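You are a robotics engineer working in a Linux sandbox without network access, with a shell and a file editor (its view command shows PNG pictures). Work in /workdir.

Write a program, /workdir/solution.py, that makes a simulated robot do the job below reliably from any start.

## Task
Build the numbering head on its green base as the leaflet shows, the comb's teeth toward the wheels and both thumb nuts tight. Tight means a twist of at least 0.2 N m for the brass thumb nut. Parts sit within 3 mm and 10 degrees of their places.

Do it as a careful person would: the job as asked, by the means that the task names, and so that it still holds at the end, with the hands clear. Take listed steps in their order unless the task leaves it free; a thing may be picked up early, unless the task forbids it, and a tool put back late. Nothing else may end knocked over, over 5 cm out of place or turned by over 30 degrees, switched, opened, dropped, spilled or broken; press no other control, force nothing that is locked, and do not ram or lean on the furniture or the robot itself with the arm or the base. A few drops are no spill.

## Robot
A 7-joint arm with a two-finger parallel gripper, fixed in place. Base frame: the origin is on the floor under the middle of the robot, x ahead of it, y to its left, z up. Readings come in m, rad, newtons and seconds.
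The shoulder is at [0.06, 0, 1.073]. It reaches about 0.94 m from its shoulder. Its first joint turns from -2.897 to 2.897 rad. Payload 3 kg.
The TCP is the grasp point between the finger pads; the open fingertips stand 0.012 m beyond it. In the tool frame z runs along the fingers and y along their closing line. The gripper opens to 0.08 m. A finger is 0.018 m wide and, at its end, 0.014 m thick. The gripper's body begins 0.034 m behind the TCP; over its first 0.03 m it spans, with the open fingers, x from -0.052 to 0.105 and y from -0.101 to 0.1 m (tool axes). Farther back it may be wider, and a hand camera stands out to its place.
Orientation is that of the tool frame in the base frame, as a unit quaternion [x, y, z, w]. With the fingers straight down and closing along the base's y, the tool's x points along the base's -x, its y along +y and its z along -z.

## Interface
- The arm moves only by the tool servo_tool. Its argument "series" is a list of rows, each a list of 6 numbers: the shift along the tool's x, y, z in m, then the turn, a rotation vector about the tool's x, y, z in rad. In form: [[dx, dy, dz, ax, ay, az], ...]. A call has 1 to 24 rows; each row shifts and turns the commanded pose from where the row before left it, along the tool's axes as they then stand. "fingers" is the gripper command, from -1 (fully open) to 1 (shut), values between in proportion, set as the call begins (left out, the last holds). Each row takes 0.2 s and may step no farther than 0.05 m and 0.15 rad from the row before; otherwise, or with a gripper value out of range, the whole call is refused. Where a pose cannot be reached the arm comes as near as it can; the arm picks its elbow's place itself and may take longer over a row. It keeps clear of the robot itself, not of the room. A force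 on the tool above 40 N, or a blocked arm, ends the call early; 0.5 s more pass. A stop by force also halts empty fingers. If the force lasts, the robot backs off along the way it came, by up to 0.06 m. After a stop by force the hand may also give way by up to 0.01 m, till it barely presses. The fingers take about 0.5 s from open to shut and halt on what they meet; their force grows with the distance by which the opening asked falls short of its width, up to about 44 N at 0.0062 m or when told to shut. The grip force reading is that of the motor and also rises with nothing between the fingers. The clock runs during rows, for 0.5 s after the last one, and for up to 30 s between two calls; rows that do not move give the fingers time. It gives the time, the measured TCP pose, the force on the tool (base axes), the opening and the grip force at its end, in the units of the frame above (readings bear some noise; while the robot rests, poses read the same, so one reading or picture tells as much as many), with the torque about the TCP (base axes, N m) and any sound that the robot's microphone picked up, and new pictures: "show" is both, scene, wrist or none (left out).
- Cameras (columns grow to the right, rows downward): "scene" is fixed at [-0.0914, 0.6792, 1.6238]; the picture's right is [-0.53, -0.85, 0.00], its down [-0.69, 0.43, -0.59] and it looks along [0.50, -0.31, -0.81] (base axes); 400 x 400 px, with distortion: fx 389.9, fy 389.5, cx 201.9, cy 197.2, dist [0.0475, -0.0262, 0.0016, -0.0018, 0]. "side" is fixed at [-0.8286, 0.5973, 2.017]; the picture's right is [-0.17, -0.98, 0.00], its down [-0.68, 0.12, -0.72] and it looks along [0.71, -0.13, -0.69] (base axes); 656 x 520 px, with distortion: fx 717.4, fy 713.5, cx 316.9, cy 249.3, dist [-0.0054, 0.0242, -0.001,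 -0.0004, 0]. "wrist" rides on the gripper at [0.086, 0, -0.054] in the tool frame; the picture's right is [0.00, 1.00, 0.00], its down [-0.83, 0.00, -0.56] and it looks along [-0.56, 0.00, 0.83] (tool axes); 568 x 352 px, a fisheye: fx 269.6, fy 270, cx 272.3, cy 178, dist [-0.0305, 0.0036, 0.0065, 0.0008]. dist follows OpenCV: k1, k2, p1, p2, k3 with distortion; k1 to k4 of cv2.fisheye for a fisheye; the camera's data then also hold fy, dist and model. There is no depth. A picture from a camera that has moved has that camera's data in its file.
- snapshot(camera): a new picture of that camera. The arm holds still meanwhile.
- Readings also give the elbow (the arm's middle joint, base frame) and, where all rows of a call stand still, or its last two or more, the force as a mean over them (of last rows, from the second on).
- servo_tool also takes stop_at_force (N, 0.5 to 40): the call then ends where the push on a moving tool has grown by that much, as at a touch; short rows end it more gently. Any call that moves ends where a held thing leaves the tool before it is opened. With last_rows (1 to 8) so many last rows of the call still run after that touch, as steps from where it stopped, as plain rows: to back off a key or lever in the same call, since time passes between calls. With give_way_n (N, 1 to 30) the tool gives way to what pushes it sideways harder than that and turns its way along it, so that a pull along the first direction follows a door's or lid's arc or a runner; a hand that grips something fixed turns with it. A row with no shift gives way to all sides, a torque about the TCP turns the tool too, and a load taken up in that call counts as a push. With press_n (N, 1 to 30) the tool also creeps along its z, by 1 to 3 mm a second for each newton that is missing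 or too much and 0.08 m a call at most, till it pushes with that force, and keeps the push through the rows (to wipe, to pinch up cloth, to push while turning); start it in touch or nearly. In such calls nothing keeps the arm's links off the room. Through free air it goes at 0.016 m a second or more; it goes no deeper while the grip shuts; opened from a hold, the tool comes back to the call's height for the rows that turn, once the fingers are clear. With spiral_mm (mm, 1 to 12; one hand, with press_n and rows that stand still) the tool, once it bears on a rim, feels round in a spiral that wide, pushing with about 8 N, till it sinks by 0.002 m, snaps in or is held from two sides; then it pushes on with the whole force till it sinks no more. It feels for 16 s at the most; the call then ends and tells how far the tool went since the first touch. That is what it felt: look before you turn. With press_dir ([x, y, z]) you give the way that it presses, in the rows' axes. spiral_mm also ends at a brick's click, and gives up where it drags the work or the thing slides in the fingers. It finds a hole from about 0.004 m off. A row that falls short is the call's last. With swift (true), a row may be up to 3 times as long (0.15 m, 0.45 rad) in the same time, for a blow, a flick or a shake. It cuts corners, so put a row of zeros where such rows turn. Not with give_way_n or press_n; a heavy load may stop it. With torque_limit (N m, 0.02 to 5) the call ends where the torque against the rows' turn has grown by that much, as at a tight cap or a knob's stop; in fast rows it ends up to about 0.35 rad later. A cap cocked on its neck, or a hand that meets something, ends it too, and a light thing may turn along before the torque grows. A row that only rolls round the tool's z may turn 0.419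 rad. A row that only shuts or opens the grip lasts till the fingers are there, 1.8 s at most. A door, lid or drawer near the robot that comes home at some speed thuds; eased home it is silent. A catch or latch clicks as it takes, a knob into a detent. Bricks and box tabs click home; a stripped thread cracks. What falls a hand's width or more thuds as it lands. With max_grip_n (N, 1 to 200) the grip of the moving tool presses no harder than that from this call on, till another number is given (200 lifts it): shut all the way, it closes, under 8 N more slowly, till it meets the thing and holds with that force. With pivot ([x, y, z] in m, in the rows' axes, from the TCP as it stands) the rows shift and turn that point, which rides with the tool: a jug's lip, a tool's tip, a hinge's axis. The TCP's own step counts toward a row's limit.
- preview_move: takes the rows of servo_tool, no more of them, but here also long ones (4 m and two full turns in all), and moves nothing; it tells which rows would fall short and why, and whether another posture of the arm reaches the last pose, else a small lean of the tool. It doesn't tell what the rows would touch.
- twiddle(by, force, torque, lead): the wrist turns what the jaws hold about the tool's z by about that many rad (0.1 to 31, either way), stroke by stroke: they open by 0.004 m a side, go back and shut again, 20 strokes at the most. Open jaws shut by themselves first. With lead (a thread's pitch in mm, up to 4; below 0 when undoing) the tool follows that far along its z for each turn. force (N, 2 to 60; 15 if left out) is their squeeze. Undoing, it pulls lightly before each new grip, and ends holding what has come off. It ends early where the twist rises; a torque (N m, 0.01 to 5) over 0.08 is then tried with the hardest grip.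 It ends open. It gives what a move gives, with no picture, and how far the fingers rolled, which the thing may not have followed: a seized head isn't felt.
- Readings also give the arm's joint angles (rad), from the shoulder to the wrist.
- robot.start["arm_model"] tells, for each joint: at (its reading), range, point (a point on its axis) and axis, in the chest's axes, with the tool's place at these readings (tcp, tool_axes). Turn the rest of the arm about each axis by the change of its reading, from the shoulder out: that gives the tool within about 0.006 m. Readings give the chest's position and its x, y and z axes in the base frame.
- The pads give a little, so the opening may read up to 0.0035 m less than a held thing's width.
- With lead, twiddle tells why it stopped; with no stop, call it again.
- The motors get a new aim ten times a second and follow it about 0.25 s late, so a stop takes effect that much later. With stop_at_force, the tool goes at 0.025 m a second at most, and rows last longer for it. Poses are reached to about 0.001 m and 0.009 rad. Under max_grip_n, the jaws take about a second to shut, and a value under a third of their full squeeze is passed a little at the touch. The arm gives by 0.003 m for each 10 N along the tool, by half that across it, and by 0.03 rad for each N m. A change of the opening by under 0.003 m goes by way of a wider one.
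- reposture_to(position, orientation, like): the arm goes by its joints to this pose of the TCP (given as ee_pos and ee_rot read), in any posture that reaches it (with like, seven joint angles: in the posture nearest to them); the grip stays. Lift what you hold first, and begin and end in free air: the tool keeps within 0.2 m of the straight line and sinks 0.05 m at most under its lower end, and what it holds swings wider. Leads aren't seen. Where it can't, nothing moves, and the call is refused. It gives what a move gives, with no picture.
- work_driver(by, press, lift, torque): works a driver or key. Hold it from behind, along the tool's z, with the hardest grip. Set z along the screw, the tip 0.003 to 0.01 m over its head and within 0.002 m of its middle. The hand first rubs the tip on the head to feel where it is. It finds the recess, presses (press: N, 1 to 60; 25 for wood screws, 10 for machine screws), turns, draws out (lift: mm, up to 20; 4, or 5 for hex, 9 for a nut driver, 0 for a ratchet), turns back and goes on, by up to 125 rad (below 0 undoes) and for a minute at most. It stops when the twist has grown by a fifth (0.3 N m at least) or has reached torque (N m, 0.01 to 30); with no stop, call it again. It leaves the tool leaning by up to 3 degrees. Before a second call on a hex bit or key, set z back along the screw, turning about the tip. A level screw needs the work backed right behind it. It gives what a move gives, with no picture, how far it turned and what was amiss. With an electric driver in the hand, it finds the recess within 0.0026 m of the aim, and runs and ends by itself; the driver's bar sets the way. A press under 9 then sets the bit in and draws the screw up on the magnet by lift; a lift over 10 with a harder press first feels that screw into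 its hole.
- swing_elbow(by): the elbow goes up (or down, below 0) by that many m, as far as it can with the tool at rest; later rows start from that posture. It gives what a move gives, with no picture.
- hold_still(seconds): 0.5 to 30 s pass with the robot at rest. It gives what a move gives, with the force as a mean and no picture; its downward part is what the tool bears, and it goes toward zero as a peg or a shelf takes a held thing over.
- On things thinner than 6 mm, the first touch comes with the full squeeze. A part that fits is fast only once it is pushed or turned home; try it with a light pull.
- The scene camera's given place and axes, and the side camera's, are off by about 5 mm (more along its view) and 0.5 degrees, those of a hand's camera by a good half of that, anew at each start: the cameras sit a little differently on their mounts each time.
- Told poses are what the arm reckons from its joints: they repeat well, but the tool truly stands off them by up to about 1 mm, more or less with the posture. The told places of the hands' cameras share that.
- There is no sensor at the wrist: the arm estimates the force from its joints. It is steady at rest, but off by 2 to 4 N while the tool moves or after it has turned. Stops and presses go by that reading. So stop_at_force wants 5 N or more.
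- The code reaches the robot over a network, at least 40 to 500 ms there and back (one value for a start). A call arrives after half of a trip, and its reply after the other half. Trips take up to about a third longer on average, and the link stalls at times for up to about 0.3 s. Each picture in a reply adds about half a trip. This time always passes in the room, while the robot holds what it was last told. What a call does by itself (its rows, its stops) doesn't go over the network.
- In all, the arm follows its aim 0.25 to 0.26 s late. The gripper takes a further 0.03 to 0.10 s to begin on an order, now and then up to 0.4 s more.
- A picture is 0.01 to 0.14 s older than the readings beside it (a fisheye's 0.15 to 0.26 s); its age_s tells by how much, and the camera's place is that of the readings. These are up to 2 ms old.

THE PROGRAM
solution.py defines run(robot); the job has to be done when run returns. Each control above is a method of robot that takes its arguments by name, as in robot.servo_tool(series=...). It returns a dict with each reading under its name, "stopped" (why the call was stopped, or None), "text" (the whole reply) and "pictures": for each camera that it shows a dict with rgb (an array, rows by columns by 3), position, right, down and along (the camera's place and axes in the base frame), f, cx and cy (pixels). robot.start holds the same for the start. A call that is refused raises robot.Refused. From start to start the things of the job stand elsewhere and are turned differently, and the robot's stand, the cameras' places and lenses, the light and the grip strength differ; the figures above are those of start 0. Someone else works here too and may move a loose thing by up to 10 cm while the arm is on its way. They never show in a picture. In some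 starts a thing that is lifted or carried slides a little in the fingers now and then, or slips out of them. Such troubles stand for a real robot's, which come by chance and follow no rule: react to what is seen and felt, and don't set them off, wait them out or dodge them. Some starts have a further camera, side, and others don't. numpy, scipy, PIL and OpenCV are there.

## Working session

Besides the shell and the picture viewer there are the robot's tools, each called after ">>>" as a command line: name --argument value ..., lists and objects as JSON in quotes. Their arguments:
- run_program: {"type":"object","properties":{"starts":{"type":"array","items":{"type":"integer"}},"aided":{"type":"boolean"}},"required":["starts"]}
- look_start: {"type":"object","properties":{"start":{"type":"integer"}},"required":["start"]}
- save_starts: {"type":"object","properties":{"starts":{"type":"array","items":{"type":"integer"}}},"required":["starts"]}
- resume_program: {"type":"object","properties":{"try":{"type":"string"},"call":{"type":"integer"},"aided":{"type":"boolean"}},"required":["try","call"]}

Start 0 reads:
t: 0.0
ee_pos: [0.3914, -0.0386, 1.1067]
ee_rot: [0.0, 1.0, -0.001, 0.0]
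wrist_force: [0.0, 0.0, 0.0]
torque: [0.0, 0.0, 0.0]
opening: 0.0799
grip_force: 0.0
joint angles: [-0.035, -0.712, -0.07, 2.627, -0.049, 1.225, -0.07]
elbow: [-0.084, -0.001, 1.3659]
chest position: [-0.0, -0.0, 1.073]
chest axes: [[1.0, 0.0, 0.0], [0.0, 1.0, 0.0], [0.0, 0.0, 1.0]]
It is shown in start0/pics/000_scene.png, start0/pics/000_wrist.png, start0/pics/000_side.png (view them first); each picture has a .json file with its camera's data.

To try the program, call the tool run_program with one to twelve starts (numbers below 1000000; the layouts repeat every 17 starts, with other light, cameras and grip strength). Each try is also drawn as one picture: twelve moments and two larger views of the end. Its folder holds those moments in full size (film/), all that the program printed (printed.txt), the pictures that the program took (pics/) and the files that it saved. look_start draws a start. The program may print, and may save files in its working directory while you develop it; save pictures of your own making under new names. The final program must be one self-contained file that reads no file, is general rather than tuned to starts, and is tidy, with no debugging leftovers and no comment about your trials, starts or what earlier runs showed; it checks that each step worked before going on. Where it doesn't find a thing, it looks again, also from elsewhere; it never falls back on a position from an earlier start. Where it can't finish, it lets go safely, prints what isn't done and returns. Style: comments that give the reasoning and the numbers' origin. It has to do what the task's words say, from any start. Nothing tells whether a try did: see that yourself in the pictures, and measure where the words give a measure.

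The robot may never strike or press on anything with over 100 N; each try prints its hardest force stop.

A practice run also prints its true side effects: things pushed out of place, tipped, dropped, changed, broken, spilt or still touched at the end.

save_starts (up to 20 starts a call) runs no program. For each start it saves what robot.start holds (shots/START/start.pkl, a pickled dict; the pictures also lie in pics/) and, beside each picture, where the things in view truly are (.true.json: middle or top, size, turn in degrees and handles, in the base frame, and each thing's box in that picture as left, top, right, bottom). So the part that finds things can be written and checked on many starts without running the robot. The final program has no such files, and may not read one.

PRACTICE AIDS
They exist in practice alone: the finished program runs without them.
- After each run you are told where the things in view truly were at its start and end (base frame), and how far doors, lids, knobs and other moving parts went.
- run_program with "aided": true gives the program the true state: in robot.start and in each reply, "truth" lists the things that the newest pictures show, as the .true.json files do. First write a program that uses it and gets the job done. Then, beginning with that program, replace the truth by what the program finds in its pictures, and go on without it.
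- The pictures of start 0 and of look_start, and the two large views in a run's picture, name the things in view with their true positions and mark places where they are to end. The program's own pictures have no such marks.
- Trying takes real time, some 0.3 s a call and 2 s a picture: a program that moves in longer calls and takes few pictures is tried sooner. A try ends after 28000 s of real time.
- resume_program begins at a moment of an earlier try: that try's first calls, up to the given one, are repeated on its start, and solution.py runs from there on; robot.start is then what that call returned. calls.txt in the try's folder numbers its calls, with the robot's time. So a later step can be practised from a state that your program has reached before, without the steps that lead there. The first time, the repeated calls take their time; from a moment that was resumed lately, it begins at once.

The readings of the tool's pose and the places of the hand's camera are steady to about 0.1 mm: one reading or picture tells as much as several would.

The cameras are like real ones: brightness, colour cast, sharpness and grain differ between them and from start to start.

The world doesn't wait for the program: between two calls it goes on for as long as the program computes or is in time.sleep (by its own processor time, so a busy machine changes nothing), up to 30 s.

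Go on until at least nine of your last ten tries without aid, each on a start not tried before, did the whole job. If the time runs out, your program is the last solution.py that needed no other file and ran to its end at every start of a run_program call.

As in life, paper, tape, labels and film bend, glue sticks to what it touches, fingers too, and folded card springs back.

```bash
cd /workdir; ls -laR . | head -50; nproc; free -g; python3 -c "import cv2, scipy, numpy; print(cv2.__version__, scipy.__version__, numpy.__version__)"
```

```text
.:
total 16
drwxr-xr-x  4 agent agent 4096 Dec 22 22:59 .
drwxr-xr-x 22 root  root  4096 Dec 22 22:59 ..
drwxr-xr-x  2 agent agent 4096 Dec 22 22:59 pics
drwxr-xr-x  3 agent agent 4096 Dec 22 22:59 start0

./pics:
total 8
drwxr-xr-x 2 agent agent 4096 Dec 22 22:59 .
drwxr-xr-x 4 agent agent 4096 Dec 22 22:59 ..

./start0:
total 12
drwxr-xr-x 3 agent agent 4096 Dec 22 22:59 .
drwxr-xr-x 4 agent agent 4096 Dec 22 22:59 ..
drwxr-xr-x 2 agent agent 4096 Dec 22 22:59 pics

./start0/pics:
total 1060
drwxr-xr-x 2 agent agent   4096 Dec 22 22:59 .
drwxr-xr-x 3 agent agent   4096 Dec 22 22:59 ..
-rw-r--r-- 1 agent agent    279 Jan  1  1970 000_scene.json
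-rw-r--r-- 1 agent agent 261258 Jan  1  1970 000_scene.png
-rw-r--r-- 1 agent agent    277 Jan  1  1970 000_side.json
-rw-r--r-- 1 agent agent 532039 Jan  1  1970 000_side.png
-rw-r--r-- 1 agent agent    272 Jan  1  1970 000_wrist.json
-rw-r--r-- 1 agent agent 269546 Jan  1  1970 000_wrist.png
2
               total        used        free      shared  buff/cache   available
Mem:               3           0           3           0           0           3
Swap:              0           0           0
4.12.0 1.16.1 2.3.5
```

View /workdir/start0/pics/000_scene.png

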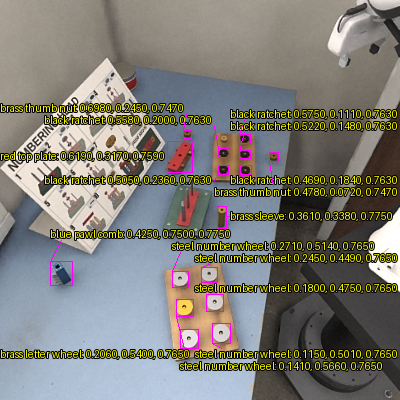

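View /workdir/start0/pics/000_wrist.png

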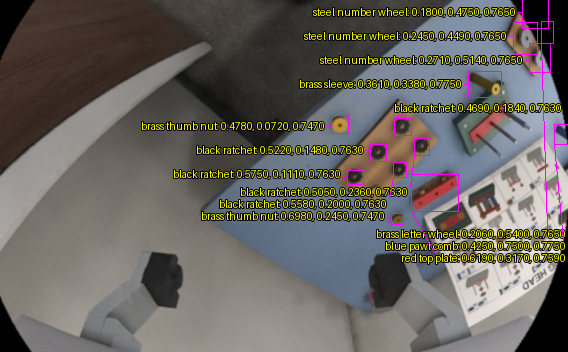

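View /workdir/start0/pics/000_side.png

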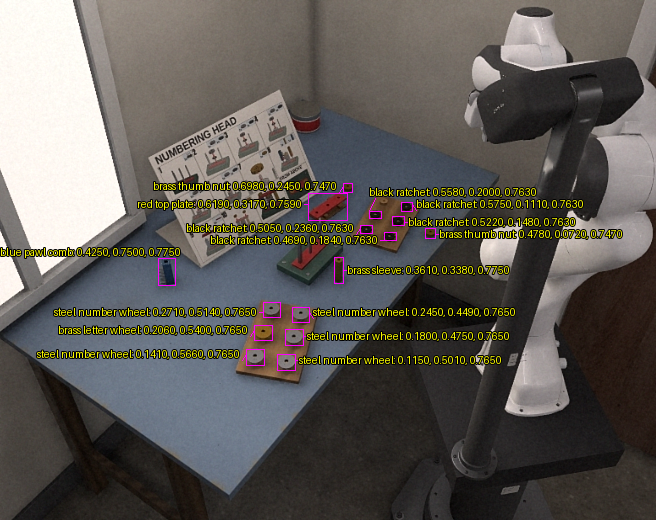

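>>> save_starts --starts '[0,1,2,3,4,5,6,7,8,9,10,11,12,13,14,15,16]'

```text
shots/0: start.pkl, pics/000_scene.true.json, pics/000_wrist.true.json, pics/000_side.true.json
shots/1: start.pkl, pics/000_scene.true.json, pics/000_wrist.true.json, pics/000_side.true.json
shots/2: start.pkl, pics/000_scene.true.json, pics/000_wrist.true.json, pics/000_side.true.json
shots/3: start.pkl, pics/000_scene.true.json, pics/000_wrist.true.json, pics/000_side.true.json
shots/4: start.pkl, pics/000_scene.true.json, pics/000_wrist.true.json, pics/000_side.true.json
shots/5: start.pkl, pics/000_scene.true.json, pics/000_wrist.true.json, pics/000_side.true.json
shots/6: start.pkl, pics/000_scene.true.json, pics/000_wrist.true.json, pics/000_side.true.json
shots/7: start.pkl, pics/000_scene.true.json, pics/000_wrist.true.json, pics/000_side.true.json
shots/8: start.pkl, pics/000_scene.true.json, pics/000_wrist.true.json, pics/000_side.true.json
shots/9: start.pkl, pics/000_scene.true.json, pics/000_wrist.true.json, pics/000_side.true.json
shots/10: start.pkl, pics/000_scene.true.json, pics/000_wrist.true.json, pics/000_side.true.json
shots/11: start.pkl, pics/000_scene.true.json, pics/000_wrist.true.json, pics/000_side.true.json
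shots/12: start.pkl, pics/000_scene.true.json, pics/000_wrist.true.json, pics/000_side.true.json
shots/13: start.pkl, pics/000_scene.true.json, pics/000_wrist.true.json, pics/000_side.true.json
shots/14: start.pkl, pics/000_scene.true.json, pics/000_wrist.true.json, pics/000_side.true.json
shots/15: start.pkl, pics/000_scene.true.json, pics/000_wrist.true.json, pics/000_side.true.json
shots/16: start.pkl, pics/000_scene.true.json, pics/000_wrist.true.json, pics/000_side.true.json
```

```bash
cd /workdir; cat start0/pics/*.json; ls -R shots | head -40
```

```text
{"position": [-0.0914, 0.6792, 1.6238], "right": [-0.5282, -0.8491, 0.0], "down": [-0.6855, 0.4264, -0.5902], "along": [0.5012, -0.3117, -0.8073], "f": 389.9, "cx": 201.9, "cy": 197.2, "fy": 389.5, "dist": [0.0475, -0.0262, 0.0016, -0.0018, 0], "model": "radial", "age_s": 0.086}{"position": [-0.8286, 0.5973, 2.017], "right": [-0.174, -0.9847, 0.0], "down": [-0.6817, 0.1204, -0.7216], "along": [0.7106, -0.1255, -0.6923], "f": 717.4, "cx": 316.9, "cy": 249.3, "fy": 713.5, "dist": [-0.0054, 0.0242, -0.001, -0.0004, 0], "model": "radial", "age_s": 0.084}{"position": [0.3042, -0.0378, 1.1601], "right": [0.0003, 1.0, -0.0032], "down": [0.8264, 0.0016, 0.5631], "along": [0.5631, -0.0027, -0.8264], "f": 269.6, "cx": 272.3, "cy": 178.0, "fy": 270.0, "dist": [-0.0305, 0.0036, 0.0065, 0.0008], "model": "fisheye", "age_s": 0.22}shots:
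0
1
10
11
12
13
14
15
16
2
3
4
5
6
7
8
9

shots/0:
pics
start.pkl

shots/0/pics:
000_scene.json
000_scene.png
000_scene.true.json
000_side.json
000_side.png
000_side.true.json
000_wrist.json
000_wrist.png
000_wrist.true.json

shots/1:
pics
start.pkl

shots/1/pics:
000_scene.json
```

```bash
cd /workdir; python3 -c "
import json,pickle
for c in ['scene','wrist','side']:
    d=json.load(open(f'shots/0/pics/000_{c}.true.json'))
    print(c, type(d))
    for t in (d if isinstance(d,list) else d.items()): print('  ',t)
s=pickle.load(open('shots/0/start.pkl','rb'))
for k,v in s.items():
    if k!='pictures': print(k,':',v)
print({k:{a:(b if a!='rgb' else b.shape) for a,b in v.items()} for k,v in s['pictures'].items()})
"
```

```text
scene <class 'dict'>
   ('time_s', 0.0)
   ('things', [{'name': 'black ratchet', 'centre': [0.469, 0.184, 0.763], 'size': [0.031, 0.027, 0.004], 'yaw': -34.0, 'tilt': 0, 'foot_top_z': [0.761, 0.765], 'box': [240, 165, 251, 174]}, {'name': 'steel number wheel', 'centre': [0.115, 0.501, 0.765], 'size': [0.038, 0.036, 0.008], 'yaw': -22.0, 'tilt': 0, 'foot_top_z': [0.761, 0.769], 'box': [212, 323, 230, 343]}, {'name': 'black ratchet', 'centre': [0.522, 0.148, 0.763], 'size': [0.031, 0.027, 0.004], 'yaw': -21.0, 'tilt': 0, 'foot_top_z': [0.761, 0.765], 'box': [239, 150, 250, 158]}, {'name': 'steel number wheel', 'centre': [0.18, 0.475, 0.765], 'size': [0.038, 0.036, 0.008], 'yaw': 50.0, 'tilt': 0, 'foot_top_z': [0.761, 0.769], 'box': [206, 294, 223, 311]}, {'name': 'black ratchet', 'centre': [0.575, 0.111, 0.763], 'size': [0.031, 0.027, 0.004], 'yaw': -8.0, 'tilt': 0, 'foot_top_z': [0.761, 0.765], 'box': [239, 134, 250, 143]}, {'name': 'steel number wheel', 'centre': [0.245, 0.449, 0.765], 'size': [0.038, 0.036, 0.008], 'yaw': 122.0, 'tilt': 0, 'foot_top_z':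 [0.761, 0.769], 'box': [201, 267, 217, 282]}, {'name': 'black ratchet', 'centre': [0.505, 0.236, 0.763], 'size': [0.031, 0.027, 0.004], 'yaw': 5.0, 'tilt': 0, 'foot_top_z': [0.761, 0.765], 'box': [218, 165, 228, 174]}, {'name': 'steel number wheel', 'centre': [0.141, 0.566, 0.765], 'size': [0.038, 0.036, 0.008], 'yaw': -166.0, 'tilt': 0, 'foot_top_z': [0.761, 0.769], 'box': [180, 329, 198, 348]}, {'name': 'black ratchet', 'centre': [0.558, 0.2, 0.763], 'size': [0.031, 0.027, 0.004], 'yaw': 18.0, 'tilt': 0, 'foot_top_z': [0.761, 0.765], 'box': [218, 148, 229, 157]}, {'name': 'steel number wheel', 'centre': [0.271, 0.514, 0.765], 'size': [0.038, 0.036, 0.008], 'yaw': -94.0, 'tilt': 0, 'foot_top_z': [0.761, 0.769], 'box': [172, 271, 188, 287]}, {'name': 'brass letter wheel', 'centre': [0.206, 0.54, 0.765], 'size': [0.038, 0.036, 0.008], 'yaw': -22.0, 'tilt': 0, 'foot_top_z': [0.761, 0.769], 'box': [176, 299, 193, 316]}, {'name': 'blue pawl comb', 'centre': [0.425, 0.75, 0.775], 'size': [0.032, 0.02, 0.07], 'yaw': 95.0, 'tilt': 0, 'foot_top_z': [0.74, 0.81], 'box': [50, 261, 72, 285]}, {'name': 'brass sleeve', 'centre': [0.361, 0.338, 0.775], 'size': [0.02, 0.02, 0.07], 'yaw': 53.0, 'tilt': 0, 'foot_top_z': [0.74, 0.81], 'box': [217, 206, 226, 228]}, {'name': 'red top plate', 'centre': [0.619, 0.317, 0.759], 'size': [0.116, 0.032, 0.006], 'yaw': -53.0, 'tilt': 0, 'foot_top_z': [0.756, 0.762], 'box': [167, 141, 192, 172]}, {'name': 'brass thumb nut', 'centre': [0.478, 0.072, 0.747], 'size': [0.027, 0.027, 0.014], 'yaw': -31.0, 'tilt': 0, 'foot_top_z': [0.74, 0.754], 'box': [269, 152, 278, 161]}, {'name': 'brass thumb nut', 'centre': [0.698, 0.245, 0.747], 'size': [0.027, 0.027, 0.014], 'yaw': -7.0, 'tilt': 0, 'foot_top_z': [0.74, 0.754], 'box': [183, 130, 191, 138]}])
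wrist <class 'dict'>
   ('time_s', 0.0)
   ('things', [{'name': 'black ratchet', 'centre': [0.469, 0.184, 0.763], 'size': [0.031, 0.027, 0.004], 'yaw': -34.0, 'tilt': 0, 'foot_top_z': [0.761, 0.765], 'box': [394, 118, 411, 135]}, {'name': 'steel number wheel', 'centre': [0.115, 0.501, 0.765], 'size': [0.038, 0.036, 0.008], 'yaw': -22.0, 'tilt': 0, 'foot_top_z': [0.761, 0.769]}, {'name': 'black ratchet', 'centre': [0.522, 0.148, 0.763], 'size': [0.031, 0.027, 0.004], 'yaw': -21.0, 'tilt': 0, 'foot_top_z': [0.761, 0.765], 'box': [370, 144, 386, 161]}, {'name': 'steel number wheel', 'centre': [0.18, 0.475, 0.765], 'size': [0.038, 0.036, 0.008], 'yaw': 50.0, 'tilt': 0, 'foot_top_z': [0.761, 0.769], 'box': [522, -7, 548, 28]}, {'name': 'black ratchet', 'centre': [0.575, 0.111, 0.763], 'size': [0.031, 0.027, 0.004], 'yaw': -8.0, 'tilt': 0, 'foot_top_z': [0.761, 0.765], 'box': [347, 170, 363, 184]}, {'name': 'steel number wheel', 'centre': [0.245, 0.449, 0.765], 'size': [0.038, 0.036, 0.008], 'yaw': 122.0, 'tilt': 0, 'foot_top_z': [0.761, 0.769], 'box': [513, 22, 537, 54]}, {'name': 'black ratchet', 'centre': [0.505, 0.236, 0.763], 'size': [0.031, 0.027, 0.004], 'yaw': 5.0, 'tilt': 0, 'foot_top_z': [0.761, 0.765], 'box': [414, 138, 429, 155]}, {'name': 'steel number wheel', 'centre': [0.141, 0.566, 0.765], 'size': [0.038, 0.036, 0.008], 'yaw': -166.0, 'tilt': 0, 'foot_top_z': [0.761, 0.769]}, {'name': 'black ratchet', 'centre': [0.558, 0.2, 0.763], 'size': [0.031, 0.027, 0.004], 'yaw': 18.0, 'tilt': 0, 'foot_top_z': [0.761, 0.765], 'box': [393, 162, 406, 177]}, {'name': 'steel number wheel', 'centre': [0.271, 0.514, 0.765], 'size': [0.038, 0.036, 0.008], 'yaw': -94.0, 'tilt': 0, 'foot_top_z': [0.761, 0.769], 'box': [529, 43, 550, 72]}, {'name': 'brass letter wheel', 'centre': [0.206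, 0.54, 0.765], 'size': [0.038, 0.036, 0.008], 'yaw': -22.0, 'tilt': 0, 'foot_top_z': [0.761, 0.769], 'box': [541, 21, 553, 43]}, {'name': 'blue pawl comb', 'centre': [0.425, 0.75, 0.775], 'size': [0.032, 0.02, 0.07], 'yaw': 95.0, 'tilt': 0, 'foot_top_z': [0.74, 0.81], 'box': [554, 124, 572, 144]}, {'name': 'brass sleeve', 'centre': [0.361, 0.338, 0.775], 'size': [0.02, 0.02, 0.07], 'yaw': 53.0, 'tilt': 0, 'foot_top_z': [0.74, 0.81], 'box': [468, 71, 501, 97]}, {'name': 'red top plate', 'centre': [0.619, 0.317, 0.759], 'size': [0.116, 0.032, 0.006], 'yaw': -53.0, 'tilt': 0, 'foot_top_z': [0.756, 0.762], 'box': [411, 174, 458, 211]}, {'name': 'brass thumb nut', 'centre': [0.478, 0.072, 0.747], 'size': [0.027, 0.027, 0.014], 'yaw': -31.0, 'tilt': 0, 'foot_top_z': [0.74, 0.754], 'box': [331, 115, 348, 133]}, {'name': 'brass thumb nut', 'centre': [0.698, 0.245, 0.747], 'size': [0.027, 0.027, 0.014], 'yaw': -7.0, 'tilt': 0, 'foot_top_z': [0.74, 0.754], 'box': [391, 213, 403, 224]}])
side <class 'dict'>
   ('time_s', 0.0)
   ('things', [{'name': 'black ratchet', 'centre': [0.469, 0.184, 0.763], 'size': [0.031, 0.027, 0.004], 'yaw': -34.0, 'tilt': 0, 'foot_top_z': [0.761, 0.765], 'box': [384, 232, 396, 240]}, {'name': 'steel number wheel', 'centre': [0.115, 0.501, 0.765], 'size': [0.038, 0.036, 0.008], 'yaw': -22.0, 'tilt': 0, 'foot_top_z': [0.761, 0.769], 'box': [277, 354, 295, 370]}, {'name': 'black ratchet', 'centre': [0.522, 0.148, 0.763], 'size': [0.031, 0.027, 0.004], 'yaw': -21.0, 'tilt': 0, 'foot_top_z': [0.761, 0.765], 'box': [392, 216, 404, 225]}, {'name': 'steel number wheel', 'centre': [0.18, 0.475, 0.765], 'size': [0.038, 0.036, 0.008], 'yaw': 50.0, 'tilt': 0, 'foot_top_z': [0.761, 0.769], 'box': [285, 329, 303, 345]}, {'name': 'black ratchet', 'centre': [0.575, 0.111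, 0.763], 'size': [0.031, 0.027, 0.004], 'yaw': -8.0, 'tilt': 0, 'foot_top_z': [0.761, 0.765], 'box': [401, 202, 412, 211]}, {'name': 'steel number wheel', 'centre': [0.245, 0.449, 0.765], 'size': [0.038, 0.036, 0.008], 'yaw': 122.0, 'tilt': 0, 'foot_top_z': [0.761, 0.769], 'box': [292, 307, 309, 322]}, {'name': 'black ratchet', 'centre': [0.505, 0.236, 0.763], 'size': [0.031, 0.027, 0.004], 'yaw': 5.0, 'tilt': 0, 'foot_top_z': [0.761, 0.765], 'box': [360, 225, 372, 233]}, {'name': 'steel number wheel', 'centre': [0.141, 0.566, 0.765], 'size': [0.038, 0.036, 0.008], 'yaw': -166.0, 'tilt': 0, 'foot_top_z': [0.761, 0.769], 'box': [246, 349, 264, 365]}, {'name': 'black ratchet', 'centre': [0.558, 0.2, 0.763], 'size': [0.031, 0.027, 0.004], 'yaw': 18.0, 'tilt': 0, 'foot_top_z': [0.761, 0.765], 'box': [369, 211, 381, 218]}, {'name': 'steel number wheel', 'centre': [0.271, 0.514, 0.765], 'size': [0.038, 0.036, 0.008], 'yaw': -94.0, 'tilt': 0, 'foot_top_z': [0.761, 0.769], 'box': [263, 302, 280, 317]}, {'name': 'brass letter wheel', 'centre': [0.206, 0.54, 0.765], 'size': [0.038, 0.036, 0.008], 'yaw': -22.0, 'tilt': 0, 'foot_top_z': [0.761, 0.769], 'box': [254, 325, 272, 340]}, {'name': 'blue pawl comb', 'centre': [0.425, 0.75, 0.775], 'size': [0.032, 0.02, 0.07], 'yaw': 95.0, 'tilt': 0, 'foot_top_z': [0.74, 0.81], 'box': [158, 258, 175, 285]}, {'name': 'brass sleeve', 'centre': [0.361, 0.338, 0.775], 'size': [0.02, 0.02, 0.07], 'yaw': 53.0, 'tilt': 0, 'foot_top_z': [0.74, 0.81], 'box': [334, 257, 343, 283]}, {'name': 'red top plate', 'centre': [0.619, 0.317, 0.759], 'size': [0.116, 0.032, 0.006], 'yaw': -53.0, 'tilt': 0, 'foot_top_z': [0.756, 0.762], 'box': [308, 193, 347, 220]}, {'name': 'brass thumb nut', 'centre': [0.478, 0.072, 0.747], 'size': [0.027, 0.027, 0.014], 'yaw':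 -31.0, 'tilt': 0, 'foot_top_z': [0.74, 0.754], 'box': [425, 228, 435, 238]}, {'name': 'brass thumb nut', 'centre': [0.698, 0.245, 0.747], 'size': [0.027, 0.027, 0.014], 'yaw': -7.0, 'tilt': 0, 'foot_top_z': [0.74, 0.754], 'box': [343, 183, 352, 192]}])
stopped : None
text : t: 0.0
ee_pos: [0.3914, -0.0386, 1.1067]
ee_rot: [0.0, 1.0, -0.001, 0.0]
wrist_force: [0.0, 0.0, 0.0]
torque: [0.0, 0.0, 0.0]
opening: 0.0799
grip_force: 0.0
joint angles: [-0.035, -0.712, -0.07, 2.627, -0.049, 1.225, -0.07]
elbow: [-0.084, -0.001, 1.3659]
chest position: [-0.0, -0.0, 1.073]
chest axes: [[1.0, 0.0, 0.0], [0.0, 1.0, 0.0], [0.0, 0.0, 1.0]]
t : 0.0
ee_pos : [0.3914, -0.0386, 1.1067]
ee_rot : [0.0, 1.0, -0.001, 0.0]
wrist_force : [0.0, 0.0, 0.0]
torque : [0.0, 0.0, 0.0]
opening : 0.0799
grip_force : 0.0
joint angles : [-0.035, -0.712, -0.07, 2.627, -0.049, 1.225, -0.07]
elbow : [-0.084, -0.001, 1.3659]
chest position : [-0.0, -0.0, 1.073]
chest axes : [[1.0, 0.0, 0.0], [0.0, 1.0, 0.0], [0.0, 0.0, 1.0]]
arm_model : {'at': [-0.03491, -0.71262, -0.06912, 2.62742, -0.04922, 1.2254, -0.07051], 'range': [[-2.86234, 2.86234], [-1.72788, 1.72788], [-2.86234, 2.86234], [0.10472, 3.03687], [-2.86234, 2.86234], [-0.57596, 3.12414], [-3.64774, 2.07694]], 'point': [[0.06, 0.0, 0.0], [0.06, 0.0, 0.0], [-0.1465, 0.0072, 0.2391], [-0.0845, -0.0007, 0.2929], [0.3035, -0.0322, 0.2407], [0.3035, -0.0322, 0.2407], [0.3914, -0.0385, 0.1337]], 'axis': [[0.0, 0.0, 1.0], [0.0349, 0.9994, 0.0], [-0.6535, 0.0228, 0.7566], [0.087, 0.9952, 0.0451], [0.9388, -0.0667, -0.338], [0.0705, 0.9975, -0.0012], [0.0006, -0.0012, -1.0]], 'slides': [False, False, False, False, False, False, False], 'tcp': [0.3914, -0.0387, 0.0337], 'tool_axes': [[-1.0, 0.0001, -0.0006], [0.0001, 1.0, -0.0012], [0.0006, -0.0012, -1.0]]}
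{'scene': {'position': array([-0.0914,  0.6792,  1.6238]), 'right': array([-0.5282, -0.8491,  0.    ]), 'down': array([-0.6855,  0.4264, -0.5902]), 'along': array([ 0.5012, -0.3117, -0.8073]), 'f': 389.9, 'cx': 201.9, 'cy': 197.2, 'fy': 389.5, 'dist': array([ 0.0475, -0.0262,  0.0016, -0.0018,  0.    ]), 'model': 'radial', 'age_s': 0.086, 'rgb': (400, 400, 3)}, 'wrist': {'position': array([ 0.3042, -0.0378,  1.1601]), 'right': array([ 3.0e-04,  1.0e+00, -3.2e-03]), 'down': array([0.8264, 0.0016, 0.5631]), 'along': array([ 0.5631, -0.0027, -0.8264]), 'f': 269.6, 'cx': 272.3, 'cy': 178.0, 'fy': 270.0, 'dist': array([-0.0305,  0.0036,  0.0065,  0.0008]), 'model': 'fisheye', 'age_s': 0.22, 'rgb': (352, 568, 3)}, 'side': {'position': array([-0.8286,  0.5973,  2.017 ]), 'right': array([-0.174 , -0.9847,  0.    ]), 'down': array([-0.6817,  0.1204, -0.7216]), 'along': array([ 0.7106, -0.1255, -0.6923]), 'f': 717.4, 'cx': 316.9, 'cy': 249.3, 'fy': 713.5, 'dist': array([-0.0054,  0.0242, -0.001 , -0.0004,  0.    ]), 'model': 'radial', 'age_s': 0.084, 'rgb': (520, 656, 3)}}
```

```bash
cd /workdir; mkdir -p view; python3 -c "
import cv2
for c in ['scene','side','wrist']:
    im=cv2.imread(f'shots/0/pics/000_{c}.png')
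    cv2.imwrite(f'view/s0_{c}.png',cv2.resize(im,None,fx=2.5,fy=2.5,interpolation=cv2.INTER_CUBIC))
"
```

```text
(no output)
```

View /workdir/view/s0_scene.png

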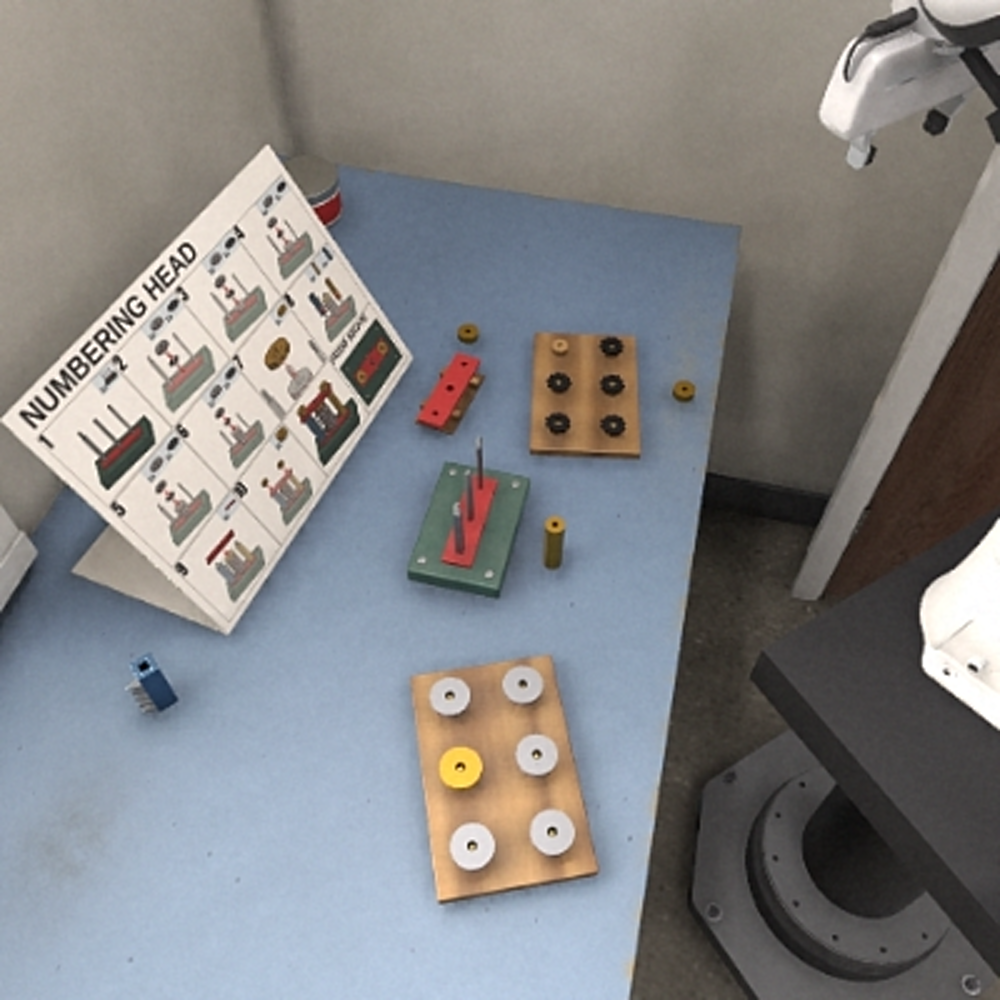

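View /workdir/view/s0_side.png

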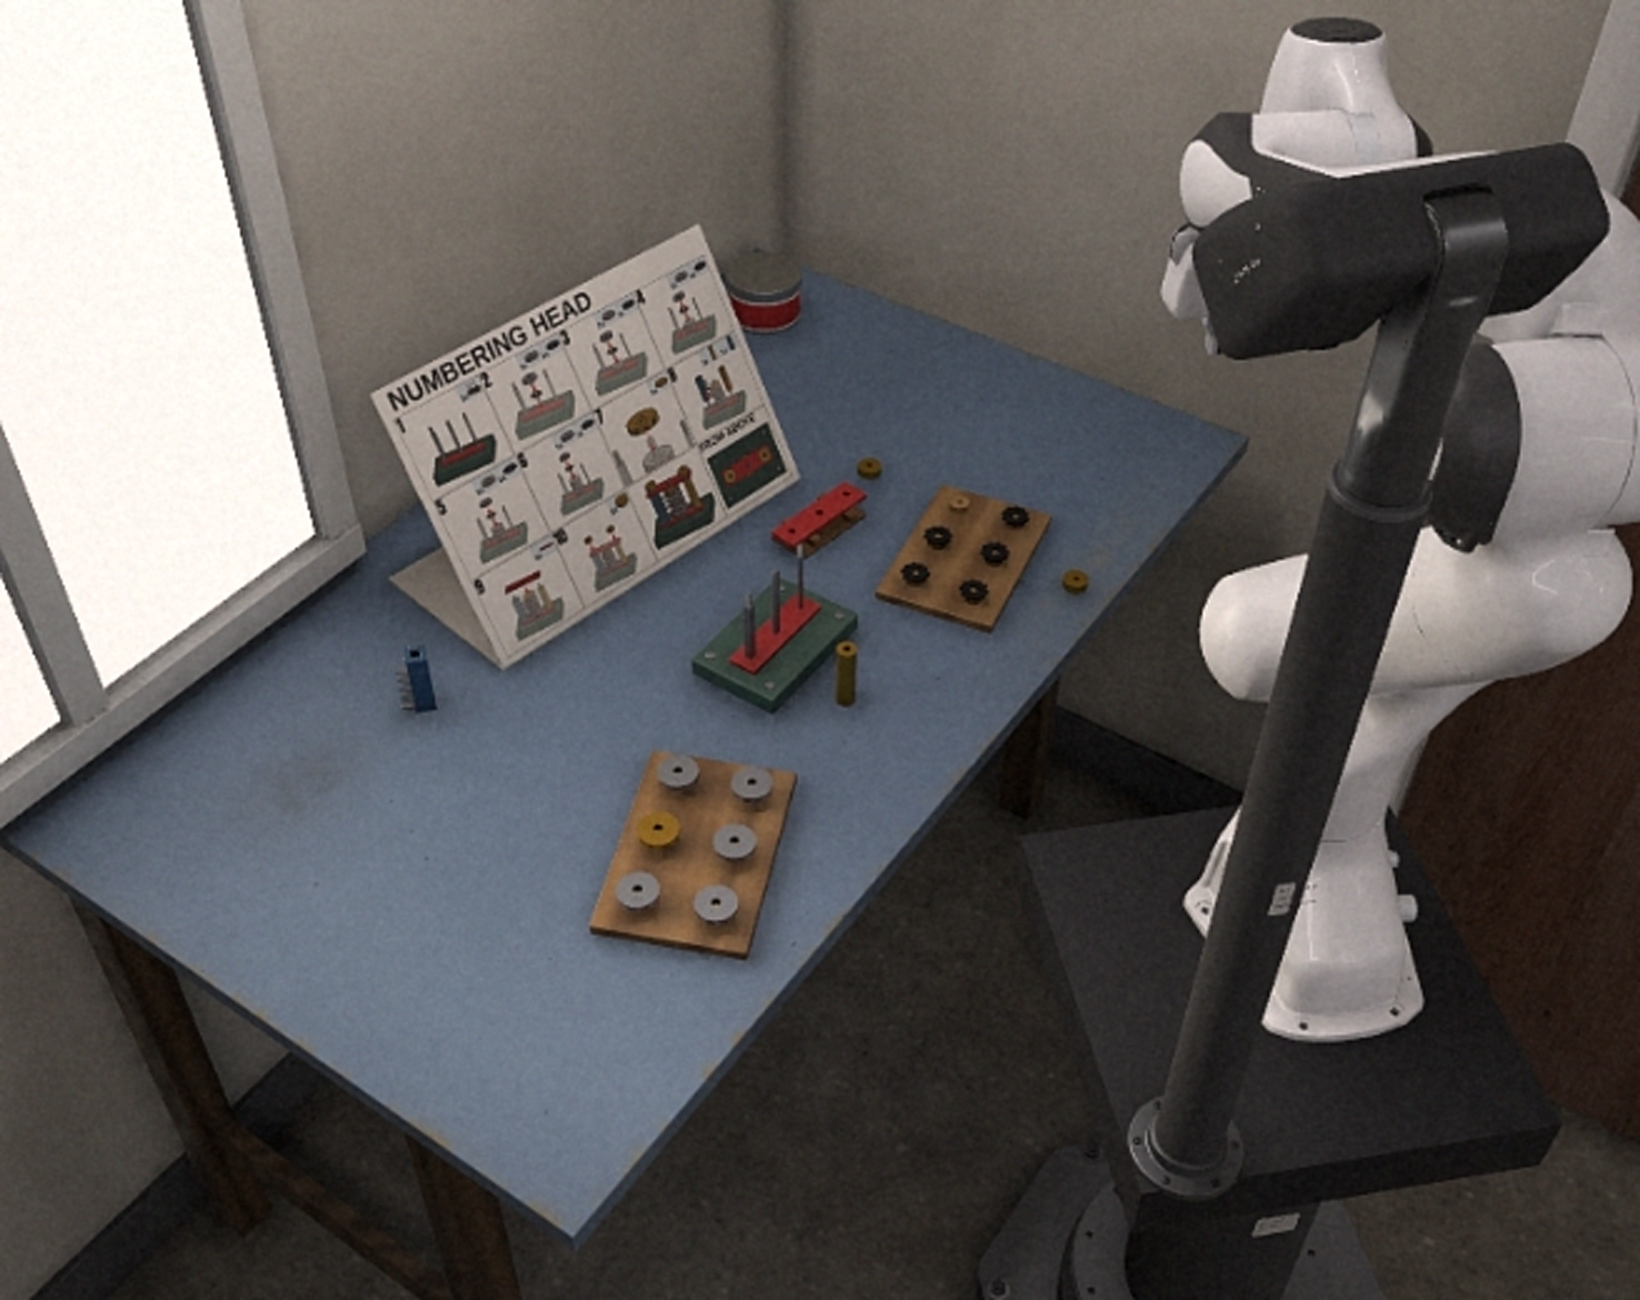

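View /workdir/view/s0_wrist.png

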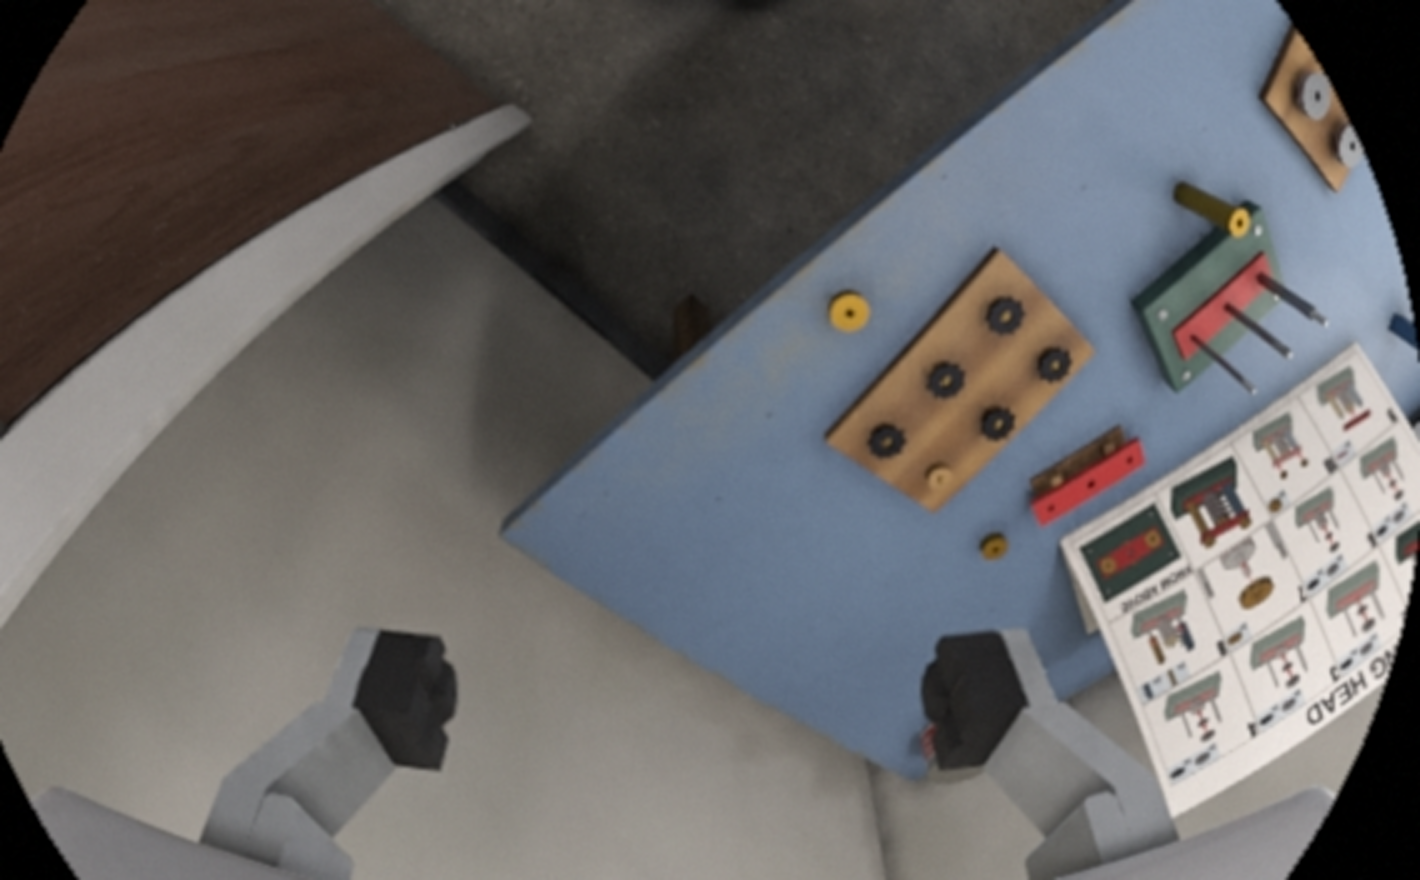

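```bash
cd /workdir; python3 -c "
import cv2, numpy as np
for g in range(3):
    ims=[]
    for s in range(g*6,g*6+6):
        if s>16: ims.append(np.zeros((600,600,3),np.uint8)); continue
        im=cv2.imread(f'shots/{s}/pics/000_scene.png')
        print(s,im.shape)
        im=cv2.resize(im,(600,600),interpolation=cv2.INTER_CUBIC)
        cv2.putText(im,str(s),(10,30),0,1,(0,255,255),2)
        ims.append(im)
    cv2.imwrite(f'view/all{g}.png',np.vstack([np.hstack(ims[:3]),np.hstack(ims[3:])]))
"
```

```text
0 (400, 400, 3)
1 (400, 400, 3)
2 (400, 400, 3)
3 (400, 400, 3)
4 (400, 400, 3)
5 (400, 400, 3)
6 (400, 400, 3)
7 (400, 400, 3)
8 (400, 400, 3)
9 (400, 400, 3)
10 (400, 400, 3)
11 (400, 400, 3)
12 (400, 400, 3)
13 (400, 400, 3)
14 (400, 400, 3)
15 (400, 400, 3)
16 (400, 400, 3)
```

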